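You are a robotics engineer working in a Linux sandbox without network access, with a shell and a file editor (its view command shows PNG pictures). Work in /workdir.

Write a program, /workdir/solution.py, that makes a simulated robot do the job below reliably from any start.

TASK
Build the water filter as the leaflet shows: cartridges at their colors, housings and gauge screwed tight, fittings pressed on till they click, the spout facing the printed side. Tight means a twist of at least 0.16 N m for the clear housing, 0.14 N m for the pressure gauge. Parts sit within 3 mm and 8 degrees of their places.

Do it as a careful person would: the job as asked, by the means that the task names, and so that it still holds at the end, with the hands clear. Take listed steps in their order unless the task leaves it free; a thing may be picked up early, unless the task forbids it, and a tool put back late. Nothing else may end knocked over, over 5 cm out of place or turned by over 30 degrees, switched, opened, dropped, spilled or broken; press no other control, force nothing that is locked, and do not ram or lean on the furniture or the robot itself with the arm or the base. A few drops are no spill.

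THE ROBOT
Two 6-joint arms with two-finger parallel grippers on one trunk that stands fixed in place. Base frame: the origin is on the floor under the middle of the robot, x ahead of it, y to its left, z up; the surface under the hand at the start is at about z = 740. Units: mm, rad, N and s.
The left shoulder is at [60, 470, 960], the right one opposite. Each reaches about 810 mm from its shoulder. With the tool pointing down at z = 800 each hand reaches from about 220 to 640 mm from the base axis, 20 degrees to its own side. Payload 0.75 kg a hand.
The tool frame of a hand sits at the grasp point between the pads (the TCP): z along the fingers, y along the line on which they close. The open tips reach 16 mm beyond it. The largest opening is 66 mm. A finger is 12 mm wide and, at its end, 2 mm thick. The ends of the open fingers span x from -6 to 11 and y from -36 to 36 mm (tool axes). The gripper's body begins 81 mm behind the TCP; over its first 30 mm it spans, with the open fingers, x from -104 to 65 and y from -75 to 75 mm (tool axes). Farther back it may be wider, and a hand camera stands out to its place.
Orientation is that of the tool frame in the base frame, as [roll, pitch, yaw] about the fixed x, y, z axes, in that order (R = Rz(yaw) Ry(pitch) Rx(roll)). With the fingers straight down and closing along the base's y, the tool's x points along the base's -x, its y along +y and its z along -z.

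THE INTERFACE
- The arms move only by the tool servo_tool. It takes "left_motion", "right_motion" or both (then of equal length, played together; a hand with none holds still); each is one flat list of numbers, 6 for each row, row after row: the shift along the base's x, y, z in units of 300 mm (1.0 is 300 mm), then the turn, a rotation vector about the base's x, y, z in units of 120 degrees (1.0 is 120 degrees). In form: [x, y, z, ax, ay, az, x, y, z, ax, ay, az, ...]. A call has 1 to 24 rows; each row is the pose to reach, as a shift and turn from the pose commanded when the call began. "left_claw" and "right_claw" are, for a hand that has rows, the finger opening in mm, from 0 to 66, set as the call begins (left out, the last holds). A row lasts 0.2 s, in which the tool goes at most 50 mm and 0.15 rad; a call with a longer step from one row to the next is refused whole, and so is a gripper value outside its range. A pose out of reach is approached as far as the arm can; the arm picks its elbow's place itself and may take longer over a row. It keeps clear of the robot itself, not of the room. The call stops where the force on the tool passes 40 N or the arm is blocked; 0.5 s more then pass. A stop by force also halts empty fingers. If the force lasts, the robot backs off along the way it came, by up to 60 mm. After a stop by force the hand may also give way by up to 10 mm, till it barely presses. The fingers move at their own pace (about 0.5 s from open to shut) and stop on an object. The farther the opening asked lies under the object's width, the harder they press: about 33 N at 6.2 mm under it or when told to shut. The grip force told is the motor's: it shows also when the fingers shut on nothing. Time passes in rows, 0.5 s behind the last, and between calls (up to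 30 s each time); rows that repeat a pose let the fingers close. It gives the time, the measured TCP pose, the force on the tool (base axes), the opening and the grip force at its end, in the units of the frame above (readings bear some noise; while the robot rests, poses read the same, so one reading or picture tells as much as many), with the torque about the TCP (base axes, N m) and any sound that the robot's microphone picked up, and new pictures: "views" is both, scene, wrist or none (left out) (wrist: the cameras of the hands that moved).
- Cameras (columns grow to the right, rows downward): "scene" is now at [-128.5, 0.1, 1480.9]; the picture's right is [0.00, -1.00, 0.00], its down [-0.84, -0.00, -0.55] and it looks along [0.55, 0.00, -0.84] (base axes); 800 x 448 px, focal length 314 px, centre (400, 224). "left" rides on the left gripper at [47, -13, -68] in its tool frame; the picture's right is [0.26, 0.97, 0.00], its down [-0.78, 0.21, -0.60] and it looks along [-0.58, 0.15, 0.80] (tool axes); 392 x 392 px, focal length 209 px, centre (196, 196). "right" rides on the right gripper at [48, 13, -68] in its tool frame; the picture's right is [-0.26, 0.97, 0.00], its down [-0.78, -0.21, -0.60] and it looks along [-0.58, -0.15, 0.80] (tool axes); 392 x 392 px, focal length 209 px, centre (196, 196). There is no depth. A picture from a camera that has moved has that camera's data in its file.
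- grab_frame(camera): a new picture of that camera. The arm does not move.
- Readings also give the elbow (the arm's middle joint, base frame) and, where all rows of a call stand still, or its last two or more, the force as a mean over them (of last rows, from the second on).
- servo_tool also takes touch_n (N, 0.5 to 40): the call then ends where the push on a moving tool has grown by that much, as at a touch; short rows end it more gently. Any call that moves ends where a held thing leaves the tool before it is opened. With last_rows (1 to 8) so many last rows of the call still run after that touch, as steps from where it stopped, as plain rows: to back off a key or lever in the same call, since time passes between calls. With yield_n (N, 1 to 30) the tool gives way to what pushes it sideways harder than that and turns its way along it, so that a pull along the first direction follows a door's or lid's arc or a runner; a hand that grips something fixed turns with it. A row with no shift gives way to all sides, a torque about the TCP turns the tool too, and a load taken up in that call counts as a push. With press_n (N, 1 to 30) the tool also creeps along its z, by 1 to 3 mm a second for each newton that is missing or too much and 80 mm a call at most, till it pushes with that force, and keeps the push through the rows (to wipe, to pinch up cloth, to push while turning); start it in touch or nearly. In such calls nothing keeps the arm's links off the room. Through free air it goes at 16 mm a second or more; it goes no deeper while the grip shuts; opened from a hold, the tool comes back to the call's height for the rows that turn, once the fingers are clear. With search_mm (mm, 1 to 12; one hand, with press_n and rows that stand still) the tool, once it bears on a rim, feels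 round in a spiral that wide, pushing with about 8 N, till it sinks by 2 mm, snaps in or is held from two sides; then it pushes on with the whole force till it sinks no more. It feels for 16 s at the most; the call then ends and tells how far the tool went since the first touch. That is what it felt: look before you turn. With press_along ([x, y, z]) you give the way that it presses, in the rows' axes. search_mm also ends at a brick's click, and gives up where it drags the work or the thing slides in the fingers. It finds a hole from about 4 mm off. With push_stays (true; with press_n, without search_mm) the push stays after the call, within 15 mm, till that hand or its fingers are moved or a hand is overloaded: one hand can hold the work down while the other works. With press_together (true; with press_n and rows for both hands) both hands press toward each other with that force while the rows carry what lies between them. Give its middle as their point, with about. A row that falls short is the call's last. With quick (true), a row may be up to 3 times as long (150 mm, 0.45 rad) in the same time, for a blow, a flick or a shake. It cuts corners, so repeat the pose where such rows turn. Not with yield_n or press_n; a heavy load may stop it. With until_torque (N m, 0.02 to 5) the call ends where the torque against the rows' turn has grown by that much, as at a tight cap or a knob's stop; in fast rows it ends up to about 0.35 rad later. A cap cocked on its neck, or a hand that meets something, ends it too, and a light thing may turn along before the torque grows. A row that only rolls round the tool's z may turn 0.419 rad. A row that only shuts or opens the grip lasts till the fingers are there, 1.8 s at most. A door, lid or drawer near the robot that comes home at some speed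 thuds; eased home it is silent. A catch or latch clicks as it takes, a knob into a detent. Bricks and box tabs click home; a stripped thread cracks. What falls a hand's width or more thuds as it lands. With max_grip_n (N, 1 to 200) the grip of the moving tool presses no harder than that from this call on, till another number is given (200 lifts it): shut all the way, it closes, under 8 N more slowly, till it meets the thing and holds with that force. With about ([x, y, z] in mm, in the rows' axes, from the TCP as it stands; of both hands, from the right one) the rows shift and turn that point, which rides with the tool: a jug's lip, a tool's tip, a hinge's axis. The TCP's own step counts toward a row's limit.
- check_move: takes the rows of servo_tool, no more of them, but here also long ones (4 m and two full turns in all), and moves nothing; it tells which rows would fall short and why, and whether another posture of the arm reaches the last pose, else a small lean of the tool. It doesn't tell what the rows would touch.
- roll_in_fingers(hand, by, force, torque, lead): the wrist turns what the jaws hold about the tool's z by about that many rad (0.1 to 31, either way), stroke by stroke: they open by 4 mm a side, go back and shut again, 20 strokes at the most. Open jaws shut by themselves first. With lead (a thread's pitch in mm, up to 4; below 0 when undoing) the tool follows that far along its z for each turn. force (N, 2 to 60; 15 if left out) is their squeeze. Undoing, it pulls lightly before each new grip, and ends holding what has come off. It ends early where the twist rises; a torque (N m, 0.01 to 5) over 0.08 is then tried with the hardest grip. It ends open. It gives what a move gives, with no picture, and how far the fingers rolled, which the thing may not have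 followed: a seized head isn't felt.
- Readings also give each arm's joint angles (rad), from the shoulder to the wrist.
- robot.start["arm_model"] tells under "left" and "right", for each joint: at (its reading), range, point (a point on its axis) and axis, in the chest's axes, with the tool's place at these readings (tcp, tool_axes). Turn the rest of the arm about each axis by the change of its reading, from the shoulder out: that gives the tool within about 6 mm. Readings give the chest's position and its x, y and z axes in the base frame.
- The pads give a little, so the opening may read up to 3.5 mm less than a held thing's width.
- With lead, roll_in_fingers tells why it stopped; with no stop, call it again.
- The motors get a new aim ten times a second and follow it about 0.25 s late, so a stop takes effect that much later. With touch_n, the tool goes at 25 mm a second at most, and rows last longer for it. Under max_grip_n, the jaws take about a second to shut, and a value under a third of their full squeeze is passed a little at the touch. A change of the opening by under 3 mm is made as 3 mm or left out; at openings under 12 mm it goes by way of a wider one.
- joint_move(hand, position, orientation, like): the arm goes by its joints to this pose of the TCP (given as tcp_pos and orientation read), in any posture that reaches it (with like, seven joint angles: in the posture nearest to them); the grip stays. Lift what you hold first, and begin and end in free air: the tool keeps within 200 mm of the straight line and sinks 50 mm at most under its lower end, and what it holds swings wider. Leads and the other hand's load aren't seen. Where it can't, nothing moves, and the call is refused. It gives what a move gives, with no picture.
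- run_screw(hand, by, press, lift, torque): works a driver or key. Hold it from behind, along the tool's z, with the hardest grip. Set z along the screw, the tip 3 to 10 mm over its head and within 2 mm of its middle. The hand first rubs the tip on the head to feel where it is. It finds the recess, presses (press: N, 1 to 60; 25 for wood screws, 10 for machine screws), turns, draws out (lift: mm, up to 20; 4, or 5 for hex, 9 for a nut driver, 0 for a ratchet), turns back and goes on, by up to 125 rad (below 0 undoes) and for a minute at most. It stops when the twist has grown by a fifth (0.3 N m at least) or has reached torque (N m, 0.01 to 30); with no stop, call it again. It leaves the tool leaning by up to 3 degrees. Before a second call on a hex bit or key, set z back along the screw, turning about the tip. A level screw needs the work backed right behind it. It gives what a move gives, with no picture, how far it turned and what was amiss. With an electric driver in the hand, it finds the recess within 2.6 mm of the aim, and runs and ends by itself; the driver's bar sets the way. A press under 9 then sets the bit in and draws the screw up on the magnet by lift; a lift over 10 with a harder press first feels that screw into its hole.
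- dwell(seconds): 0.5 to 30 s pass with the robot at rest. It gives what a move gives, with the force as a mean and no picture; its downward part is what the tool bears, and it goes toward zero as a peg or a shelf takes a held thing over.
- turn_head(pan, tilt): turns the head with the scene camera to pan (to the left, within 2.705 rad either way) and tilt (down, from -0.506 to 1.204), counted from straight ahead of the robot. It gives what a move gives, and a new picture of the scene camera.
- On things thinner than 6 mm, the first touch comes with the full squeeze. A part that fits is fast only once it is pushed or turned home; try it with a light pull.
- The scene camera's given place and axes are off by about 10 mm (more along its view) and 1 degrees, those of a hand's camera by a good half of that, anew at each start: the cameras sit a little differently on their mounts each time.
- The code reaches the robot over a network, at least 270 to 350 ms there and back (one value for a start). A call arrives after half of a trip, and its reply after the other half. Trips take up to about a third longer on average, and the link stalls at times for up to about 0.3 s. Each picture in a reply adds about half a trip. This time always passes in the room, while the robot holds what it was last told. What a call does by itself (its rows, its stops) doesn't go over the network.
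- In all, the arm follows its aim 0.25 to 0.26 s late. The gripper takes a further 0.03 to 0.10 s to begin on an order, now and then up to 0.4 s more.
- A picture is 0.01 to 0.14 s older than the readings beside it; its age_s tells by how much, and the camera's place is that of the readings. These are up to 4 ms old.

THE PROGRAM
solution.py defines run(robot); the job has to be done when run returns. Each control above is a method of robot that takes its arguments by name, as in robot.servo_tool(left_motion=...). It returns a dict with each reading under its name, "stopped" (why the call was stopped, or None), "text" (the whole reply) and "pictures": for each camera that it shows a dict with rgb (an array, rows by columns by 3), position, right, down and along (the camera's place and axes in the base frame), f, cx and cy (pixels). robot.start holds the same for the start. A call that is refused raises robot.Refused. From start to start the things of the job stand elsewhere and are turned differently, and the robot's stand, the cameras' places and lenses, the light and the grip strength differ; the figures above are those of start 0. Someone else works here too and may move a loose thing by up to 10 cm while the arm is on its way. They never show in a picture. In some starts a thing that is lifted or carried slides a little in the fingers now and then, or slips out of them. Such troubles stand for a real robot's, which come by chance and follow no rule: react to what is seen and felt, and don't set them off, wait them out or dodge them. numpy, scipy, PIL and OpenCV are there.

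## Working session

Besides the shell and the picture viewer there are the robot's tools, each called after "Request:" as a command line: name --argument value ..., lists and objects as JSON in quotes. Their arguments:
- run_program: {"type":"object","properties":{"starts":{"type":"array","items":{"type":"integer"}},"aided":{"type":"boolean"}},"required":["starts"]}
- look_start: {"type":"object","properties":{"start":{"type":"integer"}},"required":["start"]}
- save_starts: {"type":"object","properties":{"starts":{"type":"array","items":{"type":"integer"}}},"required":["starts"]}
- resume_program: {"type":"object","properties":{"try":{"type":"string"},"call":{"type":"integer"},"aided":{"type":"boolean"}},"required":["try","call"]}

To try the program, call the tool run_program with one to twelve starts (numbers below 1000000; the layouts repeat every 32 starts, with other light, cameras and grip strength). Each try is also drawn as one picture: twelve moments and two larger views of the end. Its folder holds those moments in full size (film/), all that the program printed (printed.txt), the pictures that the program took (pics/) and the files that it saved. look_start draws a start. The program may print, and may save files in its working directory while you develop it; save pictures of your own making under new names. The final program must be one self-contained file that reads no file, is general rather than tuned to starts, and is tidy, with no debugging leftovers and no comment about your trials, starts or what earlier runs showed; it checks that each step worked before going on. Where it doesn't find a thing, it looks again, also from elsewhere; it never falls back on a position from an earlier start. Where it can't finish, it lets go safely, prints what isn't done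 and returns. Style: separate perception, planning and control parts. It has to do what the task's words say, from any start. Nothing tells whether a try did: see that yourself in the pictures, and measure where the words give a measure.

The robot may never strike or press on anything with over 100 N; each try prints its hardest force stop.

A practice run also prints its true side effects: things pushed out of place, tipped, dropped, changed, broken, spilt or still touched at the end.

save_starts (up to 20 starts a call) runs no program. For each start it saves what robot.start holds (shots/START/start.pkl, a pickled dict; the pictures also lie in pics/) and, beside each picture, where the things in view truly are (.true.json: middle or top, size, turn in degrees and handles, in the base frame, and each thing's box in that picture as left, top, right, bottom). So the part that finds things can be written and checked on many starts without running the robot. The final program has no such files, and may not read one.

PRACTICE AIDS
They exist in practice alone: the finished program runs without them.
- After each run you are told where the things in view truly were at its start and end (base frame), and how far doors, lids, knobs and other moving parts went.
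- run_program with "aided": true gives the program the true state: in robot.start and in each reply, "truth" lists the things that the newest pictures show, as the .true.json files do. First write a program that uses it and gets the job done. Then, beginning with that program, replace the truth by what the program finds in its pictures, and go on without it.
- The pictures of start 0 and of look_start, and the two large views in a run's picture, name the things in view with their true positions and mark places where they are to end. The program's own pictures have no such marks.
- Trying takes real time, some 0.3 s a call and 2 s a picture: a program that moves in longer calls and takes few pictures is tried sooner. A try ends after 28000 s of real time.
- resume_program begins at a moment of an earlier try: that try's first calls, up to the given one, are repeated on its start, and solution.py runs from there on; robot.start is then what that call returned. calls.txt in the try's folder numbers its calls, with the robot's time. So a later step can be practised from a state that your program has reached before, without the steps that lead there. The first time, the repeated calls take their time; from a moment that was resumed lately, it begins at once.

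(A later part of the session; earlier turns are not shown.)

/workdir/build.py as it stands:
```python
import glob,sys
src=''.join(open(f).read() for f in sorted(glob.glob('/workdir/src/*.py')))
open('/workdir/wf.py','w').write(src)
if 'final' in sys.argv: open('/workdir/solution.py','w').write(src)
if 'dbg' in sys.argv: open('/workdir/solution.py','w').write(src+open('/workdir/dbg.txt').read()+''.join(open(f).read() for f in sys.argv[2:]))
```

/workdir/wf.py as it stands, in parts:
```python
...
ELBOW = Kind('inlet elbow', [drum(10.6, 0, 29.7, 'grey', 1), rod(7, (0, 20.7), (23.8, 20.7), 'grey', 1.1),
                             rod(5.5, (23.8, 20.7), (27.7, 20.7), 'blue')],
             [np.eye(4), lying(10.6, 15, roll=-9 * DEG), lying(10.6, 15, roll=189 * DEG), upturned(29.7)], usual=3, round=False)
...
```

```bash
cd /workdir; cat dbg.txt; cat x_only.py x_sp.py x_press.py; sed -n '24,205p;236,282p' src/32_planner.py
```

```text
# ---------------- DEBUG TAIL
import pickle as _pk, time as _tm, traceback as _tb, os as _os, builtins as _bi
np.set_printoptions(precision=1, suppress=True, linewidth=200)
_OUT = None
def wrapped(angle): return (angle + np.pi) % (2 * np.pi) - np.pi
def say(*a): _bi.print(*a, file=_OUT, flush=True)
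_NAMES = {'blue cap': 'blue centering cap', 'spout': 'chrome spout'}
_S = dict(job=None, n=0, truth=[], pic=0, t0=0)
def _truth(kind, p):
    T = [t for t in _S['truth'] if t['name'] == _NAMES.get(kind.name, kind.name)]
    return min(T, key=lambda t: length(np.array(t['centre']) - p)) if T else None
def _terr(kind, T):
    c = carry(T, (0, 0, kind.height / 2)); t = _truth(kind, c)
    if t is None or length(np.array(t['centre']) - c) > 60: return 'notruth'
    b = _truth(BASE, c)
    yaw = ' Tyaw %.0f' % ((t['yaw'] - b['yaw'] + 180) % 360 - 180) if b and not kind.round else ''
    return 'est-true %s tilt %s/%.0f' % (c - t['centre'] - _S.get('off', 0), t.get('tilt'), np.arccos(np.clip(T[2, 2], -1, 1)) / DEG) + yaw
def _wrap(cls, name, after=None, before=None):
    f = getattr(cls, name)
    def g(*a, **k):
        if before: before(*a, **k)
        r = f(*a, **k)
        if after: after(r, *a, **k)
        return r
    setattr(cls, name, staticmethod(g) if isinstance(cls.__dict__[name], staticmethod) else g)
def _state():
    w = _S['job'].world; c = w.calibration
    return dict(cal=(c.state.copy(), c.covariance.copy(), c.mounts), table=w.table.pose, leaflet=w.leaflet.pose, base=w.base.pose,
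                parts=[(t.pose, t.rest, t.doubt, None if t.mount is None else t.mount.copy()) for t in w.parts], wood=dict(w.wood), tumbled=w.tumbled)
def _call(r, link, control, **k):
    _S['n'] += 1
    if r.get('truth'): _S['truth'] = r['truth']
    if r.get('heard'): say('      heard', r['heard'])
    if r.get('stopped'): say('      STOP', r['stopped'][:90])
    if 'out of reach' in r['text']: say('      REACH', [l for l in r['text'].split('\n') if 'out of reach' in l])
    if r.get('pictures') and _S['job']:
        _S['pic'] += 1; _pk.dump((r, _state()), open('p%03d.pkl' % _S['pic'], 'wb'))
_wrap(Link, 'call', _call)
def _sent(r, a, *x, **k):
    with open('c.txt', 'a') as f: _bi.print(_S['n'], a.hand[0], *(a.command / DEG).round(3), *(a.q / DEG).round(3), *a.read('ft_force'), *a.read('wrist_torque'), a.width, file=f)
_wrap(Arm, 'send', _sent)
def _at(): return '[%d p%d %.0fs]' % (_S['n'], _S['pic'], _tm.time() - _S['t0'])
def _fs(f): return 'FAIL' if f is None else 'share %.2f n%d' % (f.share, f.points)
_wrap(World, 'refine', lambda r, w, v, t, rad: say('    refine p%d' % _S['pic'], t.kind.name, 'r%.0f' % rad, 'ok' if r else 'FAIL', _fs(max(_S['fits'], key=lambda f: f.share)), t.spot[:2, 3], 'rest', t.rest, _terr(t.kind, t.pose)), lambda *a: _S.update(fits=[]))
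_wrap(World, 'measure', lambda r, w, v, t, *c: say('    measure p%d' % _S['pic'], t.kind.name, 'ok' if r else 'FAIL', _fs(max(_S['fits'], key=lambda f: f.points * (1 - .45 / max(f.share, .01)))), '%s %s' % (between(_S['mp'], t.pose) / np.repeat((1, DEG), 3), _terr(t.kind, t.pose))), lambda w, v, t, *c: _S.update(mp=t.pose, fits=[]))
_wrap(World, 'sits', lambda r, w, v, p: say('    sits', r, _at()))
_wrap(World, 'askew', lambda r, w, v, t, *a: say('    askew p%d' % _S['pic'], t.kind.name, _fs(r), '' if r.pose is None else '%s %s' % (carry(r.pose, t.kind.middle), _terr(t.kind, r.pose))))
_wrap(World, 'identify', lambda r, w, v, t, *a: say('    identify', t.kind.name, r, t.rest, _at()))
_wrap(Job, 'take_stock', lambda r, j: j.world.missing() and say('  STOCK missing', [t.kind.name for t in j.world.missing()], _at()))
_wrap(World, 'measure_held', lambda r, w, v, t, c: say('    held p%d' % _S['pic'], t.kind.name, _fs(r), '' if r is None else '%s %s' % (between(t.pose, r.pose) / np.repeat((1, DEG), 3), _terr(t.kind, r.pose))))
def _ob(w, *a, **k): _S['b'] = w.calibration.base
def _oa(r, w, v, *a, **k):
    t = _truth(BASE, w.base.pose[:3, 3]); b = w.base.pose
    if r and t and length(v.camera[:3, 3] - b[:3, 3]) < 500: _S['off'] = np.r_[b[:2, 3] - t['centre'][:2], 0]
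    if not _S.get('quiet'): say('    base p%d' % _S['pic'], _fs(_S.get('fit')) if r else 'FAIL ' + _fs(_S.get('fit')), 'moved', between(_S['b'], b)[[0, 1, 5]] / (1, 1, DEG), '' if t is None else 'est-true %s %.1f' % (b[:2, 3] - t['centre'][:2], wrapped(heading(b) - t['yaw'] * DEG) / DEG))
_wrap(World, 'observe_base', _oa, _ob)
_fo = fit_outline
def fit_outline(*a, **k): _S['fit'] = _fo(*a, **k); _S['fits'] = _S.get('fits', [])[-40:] + [_S['fit']]; return _S['fit']
_wrap(World, 'calibrate', lambda r, *a: (_S.update(quiet=0), say('  calibrated', r, _at())), lambda *a: _S.update(quiet=1))
def _db(w, *a): _S['miss'] = w.missing()
_wrap(World, 'discover', lambda r, w, *a: _S['miss'] and say('    discover p%d' % _S['pic'], [(t.kind.name, None if t.pose is None else t.spot[:2, 3].round().tolist()) for t in _S['miss']] if len(_S['miss']) < 9 else [t.kind.name for t in w.missing()]), _db)
def _mv(j, t, m):
    T = t.pose @ m.turn @ m.grasp.tool
    say('  pick', t.kind.name, m.hand, 'cost %.1f' % m.cost, 'grasp', grasps_of(t.kind).index(m.grasp), 'w', m.grasp.width, 'lean %.0f>%.0f' % (lean(T) / DEG, lean(m.target @ m.grasp.tool) / DEG), 'to', m.target[:2, 3], 'rest', m.rest, _at())
_wrap(Job, 'pick', None, _mv)
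_wrap(Job, 'close_on', lambda r, j, a, T, g: say('    gripped w %.1f err' % a.width, a.error(T, PAD) / np.repeat((1, DEG), 3), 'q', (a.q / DEG).round(), _at()))
def _snap(j, p):
    say('STEP', p, 'part' if p.part else '', 'seen' * int(p.seen), 'fixed' * int(p.fixed), _at())
    _pk.dump((_state(), [(None if q.part is None else j.world.parts.index(q.part), q.fixed, q.seen) for q in j.places], {h: (a.command, a.bias, a.drag) for h, a in j.arms.items()}), open('s%d.pkl' % _S['n'], 'wb'))
_wrap(Job, 'advance', None, _snap)
_wrap(Job, 'drag', lambda r, j, way, h, g: say('    dragged', between(way[-1], j.world.base.pose) / np.repeat((1, DEG), 3), _at()), lambda j, way, h, g: say('  drag', h, way[0][:2, 3], way[-1][:2, 3], 'turn %.0f' % (wrapped(heading(way[-1]) - heading(way[0])) / DEG), 'lean %.0f' % (lean(g.tool) / DEG), _at()))
_wrap(Arm, 'enter', lambda r, a, T, p, *d: say('    enter left %.1f' % r, a.error(T, p) / np.repeat((1, DEG), 3), 'F %.1f' % a.bearing(), 'q', (a.q / DEG).round(), _at()))
_wrap(Arm, 'glide', lambda r, a, T, p, *x: say('    glide left %.1f' % r, a.error(T, p) / np.repeat((1, DEG), 3), 'F %.1f' % a.bearing(), _at()))
_wrap(Job, 'press', lambda r, j, a, *x: say('    press', j.link.clicked, 'dz %.1f F %.1f' % (a.tool[2, 3] - _S['z'], a.bearing()), 'ft', a.read('ft_force'), _at()), lambda j, a, *x: _S.update(z=a.tool[2, 3]))
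_wrap(Job, 'tighten', lambda r, a: say('    tighten', r, 'tw %.2f' % a.twisting(), 'M', a.read('wrist_torque')[2], 'turn %.1f' % ((a.q[5] - _S['z']) / DEG), 'total %.2f' % (_S.pop('roll', 0) / 2 / np.pi), _at()), lambda a: _S.update(z=a.q[5]))
_wrap(Arm, 'roll', lambda r, a, ang, *x, **k: k and _S.update(roll=_S.get('roll', 0) + a.q[5] - _S['q6']), lambda a, *x, **k: _S.update(q6=a.q[5]))
def print(*a):
    say('!!', *a, _at()); _bi.print(*a)
    if isinstance(a[-1], Exception) and not isinstance(a[-1], Mishap): say(_tb.format_exc()); _bi.print('EXCEPTION')
def run(robot):
    global _OUT
    _OUT = open('t.txt', 'w'); _S['t0'] = _tm.time()
    try:
        job = _S['job'] = MAKE(robot)
        SETUP(job)
        job.run()
    except Exception:
        say(_tb.format_exc()); _bi.print('CRASH')
def SETUP(job): pass

def MAKE(robot): return Job(robot)
def _resumed(robot, file):
    d = _pk.load(open('/workdir/runs/' + file, 'rb'))
    st = d[1] if '/p' in file else d[0]
    W = World.__new__(World); c = W.calibration = Calibration.__new__(Calibration); c.state, c.covariance, c.mounts = st['cal']
    W.table = Thing(TABLE, st['table']); W.leaflet = Thing(LEAFLET, st['leaflet']); W.base = Thing(BASE, st['base']); W.refuted = []; W.wood = st['wood']; W.tumbled = st.get('tumbled', False)
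    W.parts = [Thing(k, *p) for k, p in zip(PARTS, st['parts'])]
    init = World.__init__; World.__init__ = lambda self, start: self.__dict__.update(W.__dict__)
    job = Job(robot); World.__init__ = init
    if '/s' in file:
        for p, (i, *f) in zip(job.places, d[1]): p.part, p.fixed, p.seen = None if i is None else job.world.parts[i], bool(f[0] and p.fixing), f[-1]
        for h, a in job.arms.items(): a.bias, a.drag = d[2][h][1:]
        job.survey = lambda: True
    return job

ONLY = [SPOUT]
def SETUP(job):
    adv = job.advance
    job.places[-1].pressed = True
    job.advance = lambda place: place.kind not in ONLY or adv(place)

def MAKE(robot):
    return _resumed(robot, '035_start27/s1671.pkl')
def SETUP(job):
    def go():
        world = job.world; place = job.places[-1]; thing = place.part
        def tell(tag):
            for view in job.views_of(carry(world.base.pose @ place.seat, (0, 0, 60))):
                world.find_base(view); world.sits(view, place)
                say(tag, [(t['name'], t['centre'], t['yaw']) for t in _S['truth'] if 'spout' in t['name'] or 'base' in t['name']])
        tell('before')
        grasps = [g for g in grasps_of(SPOUT) if g.final]
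        found = job.planner.best_pose(thing.pose @ np.array([g.tool for g in grasps]), 56, job.planner.relief(thing))
        arm, T = job.use(found[0]), found[1]
        job.travel(arm, arm.posture(raised(backed(T, HOVER), 4)), 56)
        job.close_on(arm, T, grasps[0])
        held = inverse(arm.tool) @ thing.pose
        P = thing.pose.copy()
        for a in (2, 4, 6, 8, 10):
            goal = P @ rot_z(a * DEG) @ inverse(held)
            arm.settle(goal, held[:3, 3], 0.7, 3)
            job.look(arm)
            say(a, arm.error(goal, held[:3, 3]) / np.repeat((1, DEG), 3), arm.read('ft_force'), np.array(arm.read('wrist_torque')) * 100, [(t['name'], t['centre'], t['yaw']) for t in _S['truth'] if 'spout' in t['name'] or 'base' in t['name']])
        job.let_go(arm, 56)
        tell('after')
    job.run = go

ONLY = [SPOUT]
_V = dict(along=0.1, steer=0.0)
def _press(self, arm, point, most, most_read=np.inf, most_slide=8.0):
    q, start, steering = arm.q, arm.tool, np.zeros(6)
    f = start[:3, 2] * (1, 1, 0); f /= length(f); R = np.array([f, np.cross((0, 0, 1), f), (0, 0, 1)])
    say('    PRESS', _V, 'L%.0f' % (lean(start) / DEG), (q / DEG).round(), _at())
    for force in np.arange(6, most + 1, 3):
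        error = arm.error(start, point)
        if self.link.clicked or length(error[:3]) > most_slide or length(arm.read('ft_force')) > most_read:
            break
        steering += _V['steer'] * np.linalg.solve(jacobian(q, point), np.r_[0, 0, 0, error[3:]])
        try:
            arm.send([arm.strain(q, force * np.r_[_V['along'] * start[:2, 2], -1], point) + steering] * 2)
        except Overload:
            break
        e = -arm.error(start, point)
        say('      f%d' % force, 'tip', R @ e[:3], 'rot', R @ e[3:] / DEG, 'F', R @ arm.read('ft_force'), 'dq', (arm.q - q) / DEG, 'lead', (arm.command - arm.q) / DEG, 'CLICK' * self.link.clicked)
Job.press = _press
def SETUP(job):
    adv = job.advance
    place = job.places[-1]
    place.pressed = True
    relief = job.planner.relief
    def advance(p):
        if p.kind not in ONLY: return True
        job.planner.relief = lambda *w: Relief(job.world.pieces(w) + built(job.world.base.pose, job.places[:-1])[len(BASE.solids):]) if p.part else relief(*w)
        if not adv(p): return False
        for v in (dict(along=0.0, steer=0.0), dict(along=0.25, steer=0.0), dict(along=0.1, steer=0.6), dict(along=-0.1, steer=0.0)):
            _V.update(v); job.link.clicked = False
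            try: job.press_with_fingertips(p)
            except Mishap as m: say('   (', m, ')')
        job.link.clicked = p.seen = True
        return True
    job.advance = advance
def built(base, places):
    """The pieces of a base at this pose that carries the parts of these places."""
    return [(solid, base) for solid in BASE.solids] + [
        (solid, base @ place.mount(place.lodge)) for place in places for solid in place.kind.solids]


class Planner:
    """Chooses hands, grasps, resting spots and ways. `restlessness` blurs the costs, so that what failed is not repeated."""
    REGRASP_COST = 2.5

    def __init__(self, world):
        self.world, self.calibration = world, world.calibration
        self.dice, self.restlessness = np.random.default_rng(0), 0.0

    def relief(self, *without):
        return Relief(self.world.pieces(without))

    def pose_costs(self, hand, T, opening, relief, rise=25.0, lean_weight=1.0, slack=0.0):
        """The cost of working with the tool at each pose, entered from `rise` above and with `slack` of reach to spare."""
        flat = T.reshape(-1, 4, 4)
        outward = flat[:, :2, 3] - SHOULDER[hand][:2, 3]
        stretched = pose(*(slack * outward.T / length(outward))) @ flat if slack else flat
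        costs = np.where(lean(flat) < 95 * DEG, lean_weight * (lean(flat) / 0.8) ** 2 + (flat[:, 2, 1] / 0.4) ** 2, np.inf)
        for height, back in ((0, 0), (rise, 0), (4, HOVER)):
            alive = np.flatnonzero(np.isfinite(costs))
            costs[alive] += posture_cost(self.calibration.joints(hand, raised(backed(stretched[alive], back), height))) / 3
        alive = np.flatnonzero(np.isfinite(costs))
        costs[alive] += np.array([np.inf, 1.2, 0.5, 0])[relief.room(flat[alive], opening)]
        costs += self.restlessness * (self.dice.random() + self.dice.random(len(costs)))
        return costs.reshape(T.shape[:-2])

    def grasp_costs(self, kind, poses, relief, skew=0.0, **options):
        """Costs for part poses of any shape, with two more axes: hand and grasp."""
        return np.stack([np.stack([self.pose_costs(hand, swivelled(poses @ grasp.tool, skew), grasp.opening, relief, **options)
                                   for grasp in grasps_of(kind)], -1) for hand in HANDS], -2)

    def pick_costs(self, thing, relief):
        """The grasp costs of a loose part, and how much askew the fingers have to close on it if they can't do so squarely."""
        poses = raised(thing.pose, 3.0 * (thing.rest is None)) @ thing.kind.turns
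        for skews in ([0.0], [-20 * DEG, 20 * DEG]):
            best = min(((self.grasp_costs(thing.kind, poses, relief, skew), skew) for skew in skews), key=lambda item: item[0].min())
            if np.isfinite(best[0]).any():
                break
        return best

    def free_spots(self, kind, rest, relief):
        """Spots on the table with room for a part, spread out and at all turns, and the cost of their crowding."""
        outline = carry(kind.rests[rest], kind.vertices).astype(np.float32)
        outline = outline[ConvexHull(outline[:, :2]).vertices]
        outline = np.linspace(outline, np.roll(outline, 1, 0), 4, endpoint=False).reshape(-1, 3)
        outline = outline[np.unique(np.round(outline[:, :2] / 15), axis=0, return_index=True)[1]]
        grid = np.array(list(product(np.arange(250, 680, 15.0), np.arange(-600, 601, 15.0))))
        gaps = cv2.distanceTransform((relief.heights == 0).astype(np.uint8), cv2.DIST_L2, 5) * relief.CELL
        spots, rooms = [], []
        for yaw in np.linspace(0, 2 * np.pi, 18 if len(kind.yaws(kind.rests[rest])) > 1 else 1, endpoint=False):
            points = carry(on_table(*grid.T, yaw), np.vstack([outline, outline / 2]))
            room = gaps[tuple(np.moveaxis(relief.cells(points), -1, 0))].min(1) * self.world.lies_on_table(points, 30).all(1)
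            while room.max() > 22:
                x, y = grid[room.argmax()]
                spots.append(on_table(x, y, yaw))
                rooms.append(room.max())
                room[length(grid - (x, y)) < 0.25 * abs(y) + 35] = 0
        return np.reshape(spots, (-1, 4, 4)), (1 - np.array(rooms) / 70).clip(0)

    def resting_costs(self, thing, rest, relief):
        """New poses to put a part down in (spot, alike) and the costs of holding it there."""
        kind = thing.kind
        spots, crowding = self.free_spots(kind, rest, relief)
        new = (rest != thing.rest) | (length(spots[:, :2, 3] - thing.spot[:2, 3]) > 12)
        states = kind.alike(spots[new] @ kind.rests[rest], 24 if rest == 0 else 4)
        wobble = 8.0 * (kind is SPOUT and rest == 0)
        return states, self.grasp_costs(kind, states, relief, slack=6.0) + crowding[new].reshape(-1, 1, 1, 1) + wobble

    def transfer(self, thing, place, postures, clearing=None):
        """The first move of the cheapest way to get a part to its place, by way of the table where that is better.

        With a clearing, that move has to end on the table, outside of it. A part that has tumbled is set upright first.
        """
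        kind, grasps, turns, around = thing.kind, grasps_of(thing.kind), thing.kind.turns, self.relief(thing)
        picks, skew = self.pick_costs(thing, around)
        if np.isinf(picks).all():
            return None
        for h, hand in enumerate(HANDS):
            q = self.calibration.joints(hand, thing.pose @ turns[:, None] @ np.array([grasp.tool for grasp in grasps]))
            picks[:, h] += 0.05 * np.nan_to_num(np.abs(q - postures[hand])[..., 3:].sum(-1))
        seats = kind.alike((clearing.base if clearing else self.world.base.pose) @ place.mount(place.release))
        inserts = self.grasp_costs(kind, seats, Relief([]) if clearing else around, lean_weight=4.0,
                                   rise=place.entry - place.release + 20)
        inserts[..., [not grasp.final for grasp in grasps]] = np.inf
        usual = thing.rest in range(kind.usual)
        onward, by_table, tables = inserts.min(0), np.full(inserts.shape[1:], np.inf), []
        options = [(onward, seats[inserts.argmin(0)], None)] if usual and not (clearing or skew) else []
        relief = Relief(self.world.pieces([thing]) + clearing.pieces) if clearing else around
        for rest in range(kind.usual if usual else len(kind.rests)):
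            if options and min((picks.min(0) + ends).min() for ends, _, _ in options) < (9 if rest else self.REGRASP_COST):
                break
            tables.append(self.resting_costs(thing, rest, relief))
            for table_rest, (states, costs) in [*enumerate(tables)] * 3:
                if len(states):
                    worth = (costs + (onward if table_rest < kind.usual else by_table)).min((1, 2, 3), keepdims=True)
                    puts = (costs + worth.clip(0, 30 if clearing else np.inf) + self.REGRASP_COST).reshape(-1, *onward.shape)
                    options.append((puts.min(0), states.reshape(-1, 4, 4)[puts.argmin(0)], table_rest))
                    onward, by_table = np.minimum(onward, puts.min(0)), np.minimum(by_table, puts.min(0))
        totals = picks.min(0) + np.reshape([ends for ends, _, _ in options], (-1, *onward.shape))
        for k, h, g in np.argwhere(np.isfinite(totals))[np.argsort(totals[np.isfinite(totals)])[:20]]:
            _, targets, rest = options[k]
            hand, tool = HANDS[h], grasps[g].tool
            turn = inverse(thing.pose) @ swivelled(thing.pose @ turns[picks[:, h, g].argmin()] @ tool, skew) @ inverse(tool)
            over = raised(targets[h, g], 20 if rest is not None else place.entry - place.release + 15)
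            if self.route(hand, *self.calibration.joints(hand, np.array([thing.pose @ turn, over]) @ tool), around,
                          grasps[g].width, carry(inverse(tool), kind.skin)) is not None:
                return Move(hand, grasps[g], turn, targets[h, g], rest, totals[k, h, g])
        return None

    def refuge(self, hand, start, thing, held, opening):
        """Where a hand can put down the part that it holds: its pose there and its rest; None if nowhere."""
        kind, relief, options = thing.kind, self.relief(thing), []
        for rest, resting in enumerate(kind.rests):
            spots, crowding = self.free_spots(kind, rest, relief)
            states = kind.alike(spots @ resting)
            costs = self.pose_costs(hand, states @ inverse(held), opening, relief) + crowding[:, None]
            costs += 10 * (rest >= kind.usual)
            options += [(costs[k], states[k], rest) for k in zip(*np.nonzero(np.isfinite(costs)))]
        for _, target, rest in sorted(options, key=lambda item: item[0])[:20]:
            goal = self.calibration.joints(hand, raised(target, 20) @ inverse(held))
            if self.route(hand, start, goal, relief, opening, carry(held, kind.skin)) is not None:
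                return target, rest
        return None

    def can_take(self, thing, relief):
        return np.isfinite(self.pick_costs(thing, relief)[0]).any()

    def hemmed_in(self, base, places):
        """The loose parts that the base, standing at this pose, would keep the hands from when their turn comes."""
        last = {place.kind: k for k, place in enumerate(places)}
        return [thing for thing in self.world.loose() if length(thing.pose[:2, 3] - base[:2, 3]) < 380
                and not self.can_take(thing, Relief(self.world.leaflet.pieces + built(base, places[:last[thing.kind]])))]

    def obstacle(self, thing):
        """A loose part whose removal would let a hand get at the thing, or help to; None if there is none."""
        near = sorted((other for other in self.world.loose() if other is not thing),
                      key=lambda other: length(other.pose[:2, 3] - thing.pose[:2, 3]))[:6]
        for count in range(1, len(near) + 1):
            if self.can_take(thing, self.relief(thing, *near[:count])):
                return near[count - 1]
        return None

    def best_way(self, ways, opening, relief, **options):
        """Of ways (each a series of tool poses) the one that suits best: the hand and the way's number, or None."""
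        costs = np.array([self.pose_costs(hand, ways, opening, relief, **options).sum(1) for hand in HANDS])
        h, k = np.unravel_index(costs.argmin(), costs.shape)
        return (HANDS[h], k) if np.isfinite(costs[h, k]) else None

    def swivelling(self, place):
        """The hand and grasp to turn the spout on its port, its pose on the base, and the turn that there is room for."""
        grasps = [replace(grasp, tool=rot_z(offset * DEG) @ grasp.tool)
                  for grasp in grasps_of(SPOUT) if grasp.final for offset in (-5, 0, 5)]
        mount, tools = place.seat @ rot_z(-place.turn_left), np.array([[grasp.tool] for grasp in grasps])
        for most in np.array([30, 12, 6, 3]) * DEG:
            turn = np.clip(place.turn_left, -most, most)
            found = self.best_way(self.world.base.pose @ mount @ rot_z(np.array([0, turn])) @ tools,
                                  grasps[0].opening, self.relief(place.part))
            if found is not None:
                return found[0], grasps[found[1]], mount, turn
        return None

    def screwing(self, head, opening, relief):
        """The hand, and the range of its last joint, to turn a part whose head is at this point (tool straight down)."""
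        best = (0, None)
        for hand in HANDS:
            q = np.tile(self.calibration.joints(hand, pose(*head) @ rot_y(np.pi)), (31, 1))
            q[:, 5] = np.linspace(-150, 150, 31) * DEG
            if np.isfinite(posture_cost(q[15])):
                free = relief.room(self.calibration.tool(hand, q), opening) > 0
                edges = np.flatnonzero(np.diff(np.r_[0, free, 0])).reshape(-1, 2)
                for first, end in edges[np.diff(edges)[:, 0] > 6]:
                    best = max(best, (end - first + 10 / (1 + posture_cost(q[15])), (hand, q[first, 5], q[end - 1, 5])),
                               key=lambda item: item[0])
        return best[1]

    # ---- ways

    def lookout(self, hand, work, thing):
        """A posture near the working pose from which the hand's camera sees the thing well, from above."""
        best, mount, relief = (-np.inf, None), self.calibration.mount(hand), self.relief()
        points = carry(thing.pose, thing.kind.skin)
        top = max(points[:, 2].max(), TABLE_Z + thing.kind.height * (thing.doubt >= UNCONFIRMED))
        for swing, back, rise in product((0, 25, 50), (55, 90, 130), (0, 25, 50, 90)):
            T = raised(backed(work @ rot_y(-swing * DEG), back), rise)
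            q = self.calibration.joints(hand, T)
            seen, sight = carry(inverse(T @ mount), points), points.mean(0) - (T @ mount)[:3, 3]
            above = carry(T, finger_points(MAX_OPENING))[:, 2].min() > top + 12
            if above and np.isfinite(posture_cost(q)) and relief.room(T[None], MAX_OPENING)[0] > 1:
                score = (np.mean((np.abs(seen[:, :2]) < 0.85 * seen[:, 2:]).all(1)) - (back + rise + swing) / 600
                         + min(-sight[2] / length(sight), 0.85) + self.restlessness * self.dice.random() / 2)
                best = max(best, (score, q), key=lambda item: item[0])
        return best[1]

    def viewpoints(self, hand, point, relief, distances=(260, 420), count=1200):
        """Safe postures, high over the table, from which the hand's camera looks at a point."""
        dice, mount = np.random.default_rng(1), self.calibration.mount(hand)
        offset = point - SHOULDER[hand][:3, 3]
        T = (rot_z(np.arctan2(offset[1], offset[0]) + dice.uniform(-1, 1, count))
             @ rot_y(np.pi - dice.uniform(0, 0.9, count)) @ rot_z(dice.uniform(-2.8, 2.8, count)))
        sight = carry(T @ mount, (0, 0.22, 1)) - (T @ mount)[:, :3, 3]
        T = pose(*(point - sight * dice.uniform(*distances, (count, 1)) - (T @ mount)[:, :3, 3]).T) @ T
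        q = self.calibration.joints(hand, T)
        points = carry(T, np.vstack([finger_points(MAX_OPENING), BODY_POINTS])[::3])
        return q[(posture_cost(q) < 1.5) & (sight[:, 2] < -0.65) & relief.clear(points, 40, 165)]

    def outlooks(self, point, distance, slant=0.0, count=1):
        """Hands and postures that see a point from different sides, about that far off and that much from the vertical."""
        relief = self.relief()
        options = [(hand, q) for hand in HANDS for q in self.viewpoints(hand, point, relief, (0.8 * distance, 1.6 * distance))]
        if not options:
            return []
        rays = np.array([self.calibration.camera(hand, q)[:3, 3] for hand, q in options]) - point
        sights = rays / length(rays)[:, None]
        hidden = ~relief.clear(point + sights[:, None, None] * np.arange(15, 200, 5)[:, None, None], 4)
        costs = (np.abs(np.arccos(sights[:, 2]) - slant) + np.abs(length(rays) / distance - 1) + hidden.sum(1) / 5
                 + [length(SHOULDER[hand][:3, 3] - point) / 1000 for hand, _ in options]
                 + self.restlessness * self.dice.random(len(options)) / 2)
        chosen = []
        for _ in range(count):
            k = costs.argmin()
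            chosen.append(options[k])
            costs += 3 * (1 - length(sights - sights[k]) / 0.8).clip(0)
        return chosen
```

```bash
cd /workdir; cat > x_elbow.py <<'EOF'

def SETUP(job):
    adv = job.advance
    job.advance = lambda place: place.kind is not ELBOW or adv(place)
EOF
python3 build.py dbg x_elbow.py
```

```text
(no output)
```

Request:
run_program --starts '[143]' --aided true

```text
start 143: the program ran to its end; ended at 596 s after 277 calls; force stops 0; side effects: none; picture: runs/051_start143/film.png
truly, at the start (base frame, mm): filter base middle [389.0, 25.0, 775.0], turned -85.0 degrees; rubber seal middle [254.0, 138.0, 744.0], turned 90.0 degrees; white cartridge middle [489.0, 358.0, 785.0], turned 5.0 degrees; blue centering cap middle [249.0, -38.0, 748.0], turned -164.0 degrees; rubber seal middle [338.0, 282.0, 744.0], turned -156.0 degrees; black cartridge middle [516.0, 516.0, 785.0], turned 87.0 degrees; blue centering cap middle [428.0, 237.0, 748.0], turned 22.0 degrees; rubber seal middle [283.0, 376.0, 744.0], turned -114.0 degrees; orange cartridge middle [519.0, 253.0, 785.0], turned -68.0 degrees; blue centering cap middle [235.0, 82.0, 748.0], turned 88.0 degrees; inlet elbow middle [239.0, -187.0, 749.0], turned 96.0 degrees; red port cap middle [528.0, -24.0, 749.0], turned 28.0 degrees; green flow knob middle [532.0, -200.0, 751.0], turned -150.0 degrees; pressure gauge middle [354.0, -305.0, 756.0], turned 163.0 degrees; clear housing middle [423.0, -221.0, 768.0], turned 173.0 degrees; clear housing middle [535.0, -363.0, 768.0], turned -43.0 degrees
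truly, at the end (base frame, mm): filter base middle [369.0, 24.0, 775.0], turned -83.0 degrees; rubber seal middle [254.0, 138.0, 744.0], turned 90.0 degrees; white cartridge middle [489.0, 358.0, 785.0], turned 5.0 degrees; blue centering cap middle [249.0, -38.0, 748.0], turned -164.0 degrees; rubber seal middle [338.0, 282.0, 744.0], turned -156.0 degrees; black cartridge middle [516.0, 516.0, 785.0], turned 87.0 degrees; blue centering cap middle [428.0, 237.0, 748.0], turned 22.0 degrees; rubber seal middle [283.0, 376.0, 744.0], turned -114.0 degrees; orange cartridge middle [519.0, 253.0, 785.0], turned -68.0 degrees; blue centering cap middle [235.0, 82.0, 748.0], turned 88.0 degrees; inlet elbow middle [308.0, 151.0, 781.0], turned -82.0 degrees; red port cap middle [528.0, -24.0, 749.0], turned 28.0 degrees; green flow knob middle [532.0, -200.0, 751.0], turned -150.0 degrees; pressure gauge middle [354.0, -305.0, 756.0], turned 163.0 degrees; clear housing middle [423.0, -221.0, 768.0], turned 173.0 degrees; clear housing middle [535.0, -363.0, 768.0], turned -43.0 degrees
Mishap: the inlet elbow is not where it was
Not done, or not surely: red port cap, green flow knob, pressure gauge, rubber seal of stage 1, rubber seal of stage 2, rubber seal of stage 3, white cartridge of stage 1, black cartridge of stage 2, orange cartridge of stage 3, blue cap of stage 1, blue cap of stage 2, blue cap of stage 3, clear housing of stage 1, clear housing of stage 2, clear housing of stage 3, spout
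```

```bash
cd /workdir; cat > solution.py <<'EOF'
def run(robot):
    r = robot.grab_frame(camera='scene')
    for c in ('left', 'right'):
        r2 = robot.grab_frame(camera=c)
        print(c, [(t['name'], t['centre'], t['yaw'], t.get('tilt')) for t in r2['truth'] if 'elbow' in t['name'] or 'base' in t['name']])
    print([(t['name'], t['centre'], t['yaw'], t.get('tilt')) for t in r['truth'] if 'elbow' in t['name'] or 'base' in t['name']])
EOF
sed -n '170,262p' runs/050_start143/calls.txt | awk '{printf "%s:%s:%s ", $1,$2,$4}'; cat runs/050_start143/pics/191_right.json | head -c 600; sed -n '/STEP inlet/,$p' runs/051_start143/t.txt | cut -c1-210 | tail -42
```

```text
170:452.4:servo_tool 171:453.5:servo_tool 172:454.6:servo_tool 173:455.6:servo_tool 174:456.9:servo_tool 175:458.1:servo_tool 176:459.2:servo_tool 177:461.9:servo_tool 178:463.1:servo_tool 179:464.4:servo_tool 180:465.7:servo_tool 181:467.0:servo_tool 182:468.3:servo_tool 183:469.5:servo_tool 184:471.2:servo_tool 185:473.5:servo_tool 186:474.6:servo_tool 187:479.6:servo_tool 188:483.8:servo_tool 189:484.9:joint_move 190:490.2:servo_tool 191:491.3:servo_tool 192:496.2:servo_tool 193:501.3:servo_tool 194:502.3:servo_tool 195:507.0:servo_tool 196:508.1:servo_tool 197:509.4:servo_tool 198:510.6:servo_tool 199:513.1:servo_tool 200:514.6:servo_tool 201:515.9:servo_tool 202:516.9:servo_tool 203:518.0:servo_tool 204:519.1:servo_tool 205:520.2:servo_tool 206:521.2:servo_tool 207:522.5:servo_tool 208:523.8:servo_tool 209:525.1:servo_tool 210:526.4:servo_tool 211:527.7:servo_tool 212:528.9:servo_tool 213:530.2:servo_tool 214:531.7:servo_tool 215:532.8:servo_tool 216:534.3:servo_tool 217:535.6:servo_tool 218:537.7:servo_tool 219:538.7:servo_tool 220:545.0:servo_tool 221:546.1:servo_tool 222:549.4:servo_tool 223:550.5:servo_tool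 224:555.4:servo_tool 225:558.6:servo_tool 226:559.7:joint_move 227:561.1:turn_head 228:566.5:servo_tool 229:569.8:servo_tool 230:570.8:servo_tool 231:572.7:servo_tool 232:573.8:servo_tool 233:576.5:servo_tool 234:577.5:servo_tool 235:578.6:servo_tool 236:579.7:servo_tool 237:581.6:servo_tool 238:586.1:servo_tool 239:587.2:servo_tool 240:589.4:servo_tool 241:590.9:servo_tool 242:592.0:servo_tool 243:593.1:servo_tool 244:594.1:servo_tool 245:595.3:servo_tool 246:596.4:servo_tool 247:597.4:servo_tool 248:598.5:servo_tool 249:599.6:servo_tool 250:600.6:servo_tool 251:601.7:servo_tool 252:602.8:servo_tool 253:603.9:servo_tool 254:604.9:servo_tool 255:606.0:servo_tool 256:607.1:servo_tool 257:608.2:servo_tool 258:609.3:servo_tool 259:610.4:servo_tool 260:611.5:servo_tool 261:613.7:servo_tool 262:615.0:servo_tool {"position": [311.9, 56.0, 864.6], "right": [-0.9753, 0.1125, 0.1898], "down": [0.2195, 0.4071, 0.8867], "along": [0.0225, 0.9065, -0.4217], "f": 208.6, "cx": 196.0, "cy": 196.0, "age_s": 0.103}    held p30 inlet elbow share 0.70 n85 [ 0.2  1.5 -1.2 -0.  -0.2  0.3] est-true [ 0.5 -9.8 -0.7] tilt 2/1 Tyaw -18
    glide left 2.1 [ 0.4  0.3 -2.1 -0.  -0.4  0. ] F 7.5 [148 p30 286s]
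STEP inlet elbow    [151 p30 289s]
    base p31 share 1.00 n226 moved [ 0. -0.  0.] est-true [2.6 3.6] 0.5
    refine p32 inlet elbow r5 ok share 1.00 n73 [ 309.3 -600.9] rest 0 est-true [  1.1 -10.4  -0.1] tilt 0/0 Tyaw -18
  pick inlet elbow right cost 2.4 grasp 10 w 21.2 lean 30>30 to [311.7 144.8] rest None [156 p32 299s]
    refine p33 inlet elbow r5 FAIL share 0.00 n0 [ 309.3 -600.9] rest 0 notruth
!! Mishap: the inlet elbow is not where it was [158 p33 301s]
STEP inlet elbow    [163 p33 306s]
    base p34 share 0.99 n224 moved [ 0. -0. -0.] est-true [2.5 3.6] 0.5
    discover p34 [('inlet elbow', [396.0, -560.0])]
    refine p35 inlet elbow r25 ok share 0.97 n38 [ 396.5 -562.4] rest 0 est-true [-1.7 -8.9 -0.1] tilt 0/0 Tyaw -39
    refine p36 inlet elbow r2 ok share 1.00 n69 [ 395.8 -562.3] rest 0 est-true [-2.4 -8.8 -0.1] tilt 0/0 Tyaw -39
    refine p36 clear housing r2 ok share 0.76 n122 [ 490.  -482.6] rest 1 notruth
  pick inlet elbow right cost 2.7 grasp 10 w 21.2 lean 30>30 to [311.7 144.8] rest None [168 p36 320s]
    refine p37 inlet elbow r5 ok share 1.00 n76 [ 395.9 -562.1] rest 0 est-true [-2.3 -8.6 -0.1] tilt 0/0 Tyaw -39
    glide left 0.1 [-0.2  0.5 -0.1  0.   0.1  0.1] F -0.7 [177 p37 327s]
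    gripped w 19.3 err [ 0.1  0.2  0.2 -0.1 -0.   0.1] q [ -33.   26.  123.   50.   45. -130.] [178 p37 328s]
    base p38 share 1.00 n159 moved [ 0.1 -0.3  0. ] est-true [2.3 3.4] 0.6
    held p38 inlet elbow share 0.87 n75 [ 0.5 -0.1 -0.7 -0.2  0.1  0.4] est-true [ 0.6 -9.3 -0.3] tilt 0/0 Tyaw 1
    enter left 3.1 [-0.6 -2.2  0.9 -0.5 -0.4  0.4] F 10.0 q [ 61.  59.  47.  25.  54. -44.] [197 p38 353s]
    base p39 share 0.98 n159 moved [-0.3  0.1  0. ] est-true [2.3 3.8] 0.6
    held p39 inlet elbow share 0.89 n78 [-0.1  0.  -0.2  0.   0.5  0. ] est-true [ 0.1 -9.4 -0.1] tilt 1/0 Tyaw 0
    enter left 0.1 [ 0.4 -0.   3.9  0.3 -0.2 -0.5] F -1.4 q [ 61.  59.  47.  25.  54. -45.] [218 p39 373s]
    glide left 0.5 [ 0.2 -0.4 -0.5  0.3 -0.  -0.4] F 1.3 [222 p39 377s]
    base p40 share 1.00 n123 moved [ 0.  -0.4 -0. ] est-true [1.9 3.7] 0.5
    held p40 inlet elbow share 0.71 n67 [ 0.1 -0.1 -0.2 -0.1  0.2  0.1] est-true [ 0.2 -9.2  0.2] tilt 1/0 Tyaw 1
    press False dz -0.3 F 18.8 ft [-9.7, -17.8, 25.7] [229 p40 389s]
STEP inlet elbow part   [232 p40 393s]
    base p41 share 0.99 n165 moved [ 0.1 -0.  -0.1] est-true [1.9 3.6] 0.4
    measure p41 inlet elbow ok share 0.85 n63 [ 0.1 -0.1  0.5  0.1 -0.4  0.8] est-true [ 0.5 -8.8  0.4] tilt 0/0 Tyaw 1
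    sits True [233 p41 394s]
STEP inlet elbow part seen  [233 p41 394s]
    base p42 share 0.84 n169 moved [0.1 0.4 0.1] est-true [2.3 3.5] 0.6
    enter left 5.0 [-0.7  0.1  1.  -0.   0.1 -0.2] F 6.2 q [-52.  26. 104.   1.  50. -66.] [258 p42 415s]
      heard snap
    press True dz -1.1 F 25.6 ft [-5.4, 7.5, 28.9] [267 p42 425s]
STEP inlet elbow part   [271 p42 429s]
    base p43 share 0.82 n164 moved [ 0.1 -0.2  0. ] est-true [2.  3.4] 0.6
    measure p43 inlet elbow ok share 0.81 n68 [ 0.2 -0.3 -0.7 -0.6  0.3  0.5] est-true [ 1.1 -9.6 -0.9] tilt 0/1 Tyaw 1
    sits True [272 p43 430s]
!! Not done, or not surely: red port cap, green flow knob, pressure gauge, rubber seal of stage 1, rubber seal of stage 2, rubber seal of stage 3, white cartridge of stage 1, black cartridge of stage 2, orange 
```

Request:
resume_program --try "050_start143" --call 176 --aided true

```text
start 143: the program ran to its end; ended at 461 s after 3 calls; force stops 0; side effects: wf elbow is still touched; picture: runs/052_start143/film.png
truly, at the start (base frame, mm): filter base middle [389.0, 25.0, 775.0], turned -85.0 degrees; rubber seal middle [254.0, 138.0, 744.0], turned 90.0 degrees; white cartridge middle [489.0, 358.0, 785.0], turned 5.0 degrees; blue centering cap middle [249.0, -38.0, 748.0], turned -164.0 degrees; rubber seal middle [338.0, 282.0, 744.0], turned -156.0 degrees; black cartridge middle [516.0, 516.0, 785.0], turned 87.0 degrees; blue centering cap middle [428.0, 237.0, 748.0], turned 22.0 degrees; rubber seal middle [283.0, 376.0, 744.0], turned -114.0 degrees; orange cartridge middle [519.0, 253.0, 785.0], turned -68.0 degrees; blue centering cap middle [235.0, 82.0, 748.0], turned 88.0 degrees; inlet elbow middle [239.0, -187.0, 749.0],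 turned 96.0 degrees; red port cap middle [528.0, -24.0, 749.0], turned 28.0 degrees; green flow knob middle [532.0, -200.0, 751.0], turned -150.0 degrees; pressure gauge middle [354.0, -305.0, 756.0], turned 163.0 degrees; clear housing middle [423.0, -221.0, 768.0], turned 173.0 degrees; clear housing middle [535.0, -363.0, 768.0], turned -43.0 degrees
truly, at the end (base frame, mm): filter base middle [367.0, 24.0, 775.0], turned -83.0 degrees; rubber seal middle [254.0, 138.0, 744.0], turned 90.0 degrees; white cartridge middle [489.0, 358.0, 785.0], turned 5.0 degrees; blue centering cap middle [249.0, -38.0, 748.0], turned -164.0 degrees; rubber seal middle [338.0, 282.0, 744.0], turned -156.0 degrees; black cartridge middle [516.0, 516.0, 785.0], turned 87.0 degrees; blue centering cap middle [428.0, 237.0, 748.0], turned 22.0 degrees; rubber seal middle [283.0, 376.0, 744.0], turned -114.0 degrees; orange cartridge middle [519.0, 253.0, 785.0], turned -68.0 degrees; blue centering cap middle [235.0, 82.0, 748.0], turned 88.0 degrees; inlet elbow middle [307.0, 151.0, 782.0], turned -83.0 degrees; green flow knob middle [532.0, -200.0, 751.0], turned -150.0 degrees; clear housing middle [423.0, -221.0, 768.0], turned 173.0 degrees; clear housing middle [535.0, -363.0, 768.0], turned -43.0 degrees; clear housing middle [485.0, -484.0, 768.0], turned 8.0 degrees; chrome spout middle [240.0, -400.0, 752.0], turned 94.0 degrees
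left [('filter base', [367.0, 24.0, 775.0], -83.0, 0), ('inlet elbow', [307.0, 151.0, 782.0], -83.0, 0)]
right [('filter base', [367.0, 24.0, 775.0], -83.0, 0), ('inlet elbow', [307.0, 151.0, 782.0], -83.0, 0)]
[('filter base', [367.0, 24.0, 775.0], -83.0, 0), ('inlet elbow', [307.0, 151.0, 782.0], -83.0, 0)]
```

Request:
resume_program --try "050_start143" --call 186 --aided true

```text
start 143: the program ran to its end; ended at 476 s after 3 calls; force stops 0; side effects: none; picture: runs/053_start143/film.png
truly, at the start (base frame, mm): filter base middle [389.0, 25.0, 775.0], turned -85.0 degrees; rubber seal middle [254.0, 138.0, 744.0], turned 90.0 degrees; white cartridge middle [489.0, 358.0, 785.0], turned 5.0 degrees; blue centering cap middle [249.0, -38.0, 748.0], turned -164.0 degrees; rubber seal middle [338.0, 282.0, 744.0], turned -156.0 degrees; black cartridge middle [516.0, 516.0, 785.0], turned 87.0 degrees; blue centering cap middle [428.0, 237.0, 748.0], turned 22.0 degrees; rubber seal middle [283.0, 376.0, 744.0], turned -114.0 degrees; orange cartridge middle [519.0, 253.0, 785.0], turned -68.0 degrees; blue centering cap middle [235.0, 82.0, 748.0], turned 88.0 degrees; inlet elbow middle [239.0, -187.0, 749.0], turned 96.0 degrees; red port cap middle [528.0, -24.0, 749.0], turned 28.0 degrees; green flow knob middle [532.0, -200.0, 751.0], turned -150.0 degrees; pressure gauge middle [354.0, -305.0, 756.0], turned 163.0 degrees; clear housing middle [423.0, -221.0, 768.0], turned 173.0 degrees; clear housing middle [535.0, -363.0, 768.0], turned -43.0 degrees
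truly, at the end (base frame, mm): filter base middle [367.0, 24.0, 775.0], turned -83.0 degrees; rubber seal middle [254.0, 138.0, 744.0], turned 90.0 degrees; white cartridge middle [489.0, 358.0, 785.0], turned 5.0 degrees; blue centering cap middle [249.0, -38.0, 748.0], turned -164.0 degrees; rubber seal middle [338.0, 282.0, 744.0], turned -156.0 degrees; black cartridge middle [516.0, 516.0, 785.0], turned 87.0 degrees; blue centering cap middle [428.0, 237.0, 748.0], turned 22.0 degrees; rubber seal middle [283.0, 376.0, 744.0], turned -114.0 degrees; orange cartridge middle [519.0, 253.0, 785.0], turned -68.0 degrees; blue centering cap middle [235.0, 82.0, 748.0], turned 88.0 degrees; inlet elbow middle [305.0, 150.0, 782.0], turned -69.0 degrees; pressure gauge middle [354.0, -305.0, 756.0], turned 163.0 degrees; clear housing middle [423.0, -221.0, 768.0], turned 173.0 degrees; clear housing middle [535.0, -363.0, 768.0], turned -43.0 degrees; chrome spout middle [240.0, -400.0, 752.0], turned 94.0 degrees; leaflet middle [705.0, 93.0, 873.0], turned -96.0 degrees
left [('filter base', [367.0, 24.0, 775.0], -83.0, 0), ('inlet elbow', [305.0, 150.0, 782.0], -69.0, 0)]
right [('filter base', [367.0, 24.0, 775.0], -83.0, 0), ('inlet elbow', [305.0, 150.0, 782.0], -69.0, 0)]
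[('filter base', [367.0, 24.0, 775.0], -83.0, 0), ('inlet elbow', [305.0, 150.0, 782.0], -69.0, 0)]
```

Request:
resume_program --try "050_start143" --call 219 --aided true

```text
start 143: the program ran to its end; ended at 541 s after 3 calls; force stops 0; side effects: none; picture: runs/054_start143/film.png
truly, at the start (base frame, mm): filter base middle [389.0, 25.0, 775.0], turned -85.0 degrees; rubber seal middle [254.0, 138.0, 744.0], turned 90.0 degrees; white cartridge middle [489.0, 358.0, 785.0], turned 5.0 degrees; blue centering cap middle [249.0, -38.0, 748.0], turned -164.0 degrees; rubber seal middle [338.0, 282.0, 744.0], turned -156.0 degrees; black cartridge middle [516.0, 516.0, 785.0], turned 87.0 degrees; blue centering cap middle [428.0, 237.0, 748.0], turned 22.0 degrees; rubber seal middle [283.0, 376.0, 744.0], turned -114.0 degrees; orange cartridge middle [519.0, 253.0, 785.0], turned -68.0 degrees; blue centering cap middle [235.0, 82.0, 748.0], turned 88.0 degrees; inlet elbow middle [239.0, -187.0, 749.0], turned 96.0 degrees; red port cap middle [528.0, -24.0, 749.0], turned 28.0 degrees; green flow knob middle [532.0, -200.0, 751.0], turned -150.0 degrees; pressure gauge middle [354.0, -305.0, 756.0], turned 163.0 degrees; clear housing middle [423.0, -221.0, 768.0], turned 173.0 degrees; clear housing middle [535.0, -363.0, 768.0], turned -43.0 degrees
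truly, at the end (base frame, mm): filter base middle [367.0, 24.0, 775.0], turned -83.0 degrees; rubber seal middle [254.0, 138.0, 744.0], turned 90.0 degrees; white cartridge middle [489.0, 358.0, 785.0], turned 5.0 degrees; blue centering cap middle [249.0, -38.0, 748.0], turned -164.0 degrees; rubber seal middle [338.0, 282.0, 744.0], turned -156.0 degrees; black cartridge middle [516.0, 516.0, 785.0], turned 87.0 degrees; blue centering cap middle [428.0, 237.0, 748.0], turned 22.0 degrees; rubber seal middle [283.0, 376.0, 744.0], turned -114.0 degrees; orange cartridge middle [519.0, 253.0, 785.0], turned -68.0 degrees; blue centering cap middle [235.0, 82.0, 748.0], turned 88.0 degrees; inlet elbow middle [305.0, 150.0, 781.0], turned -69.0 degrees; red port cap middle [528.0, -24.0, 749.0], turned 28.0 degrees; green flow knob middle [532.0, -200.0, 751.0], turned -150.0 degrees; pressure gauge middle [354.0, -305.0, 756.0], turned 163.0 degrees; clear housing middle [423.0, -221.0, 768.0], turned 173.0 degrees; clear housing middle [535.0, -363.0, 768.0], turned -43.0 degrees
left [('filter base', [367.0, 24.0, 775.0], -83.0, 0), ('inlet elbow', [305.0, 150.0, 781.0], -69.0, 0)]
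right [('filter base', [367.0, 24.0, 775.0], -83.0, 0), ('inlet elbow', [305.0, 150.0, 781.0], -69.0, 0)]
[('filter base', [367.0, 24.0, 775.0], -83.0, 0), ('inlet elbow', [305.0, 150.0, 781.0], -69.0, 0)]
```

Request:
resume_program --try "050_start143" --call 183 --aided true

```text
start 143: the program ran to its end; ended at 471 s after 3 calls; force stops 0; side effects: wf elbow is still touched; picture: runs/055_start143/film.png
truly, at the start (base frame, mm): filter base middle [389.0, 25.0, 775.0], turned -85.0 degrees; rubber seal middle [254.0, 138.0, 744.0], turned 90.0 degrees; white cartridge middle [489.0, 358.0, 785.0], turned 5.0 degrees; blue centering cap middle [249.0, -38.0, 748.0], turned -164.0 degrees; rubber seal middle [338.0, 282.0, 744.0], turned -156.0 degrees; black cartridge middle [516.0, 516.0, 785.0], turned 87.0 degrees; blue centering cap middle [428.0, 237.0, 748.0], turned 22.0 degrees; rubber seal middle [283.0, 376.0, 744.0], turned -114.0 degrees; orange cartridge middle [519.0, 253.0, 785.0], turned -68.0 degrees; blue centering cap middle [235.0, 82.0, 748.0], turned 88.0 degrees; inlet elbow middle [239.0, -187.0, 749.0], turned 96.0 degrees; red port cap middle [528.0, -24.0, 749.0], turned 28.0 degrees; green flow knob middle [532.0, -200.0, 751.0], turned -150.0 degrees; pressure gauge middle [354.0, -305.0, 756.0], turned 163.0 degrees; clear housing middle [423.0, -221.0, 768.0], turned 173.0 degrees; clear housing middle [535.0, -363.0, 768.0], turned -43.0 degrees
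truly, at the end (base frame, mm): filter base middle [367.0, 24.0, 775.0], turned -83.0 degrees; rubber seal middle [254.0, 138.0, 744.0], turned 90.0 degrees; white cartridge middle [489.0, 358.0, 785.0], turned 5.0 degrees; blue centering cap middle [249.0, -38.0, 748.0], turned -164.0 degrees; rubber seal middle [338.0, 282.0, 744.0], turned -156.0 degrees; black cartridge middle [516.0, 516.0, 785.0], turned 87.0 degrees; blue centering cap middle [428.0, 237.0, 748.0], turned 22.0 degrees; rubber seal middle [283.0, 376.0, 744.0], turned -114.0 degrees; orange cartridge middle [519.0, 253.0, 785.0], turned -68.0 degrees; blue centering cap middle [235.0, 82.0, 748.0], turned 88.0 degrees; inlet elbow middle [307.0, 151.0, 783.0], turned -83.0 degrees; green flow knob middle [532.0, -200.0, 751.0], turned -150.0 degrees; clear housing middle [423.0, -221.0, 768.0], turned 173.0 degrees; clear housing middle [535.0, -363.0, 768.0], turned -43.0 degrees; clear housing middle [485.0, -484.0, 768.0], turned 8.0 degrees; chrome spout middle [240.0, -400.0, 752.0], turned 94.0 degrees
left [('filter base', [367.0, 24.0, 775.0], -83.0, 0), ('inlet elbow', [307.0, 151.0, 782.0], -83.0, 1)]
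right [('filter base', [367.0, 24.0, 775.0], -83.0, 0), ('inlet elbow', [307.0, 151.0, 783.0], -83.0, 1)]
[('filter base', [367.0, 24.0, 775.0], -83.0, 0), ('inlet elbow', [307.0, 151.0, 782.0], -83.0, 1)]
```

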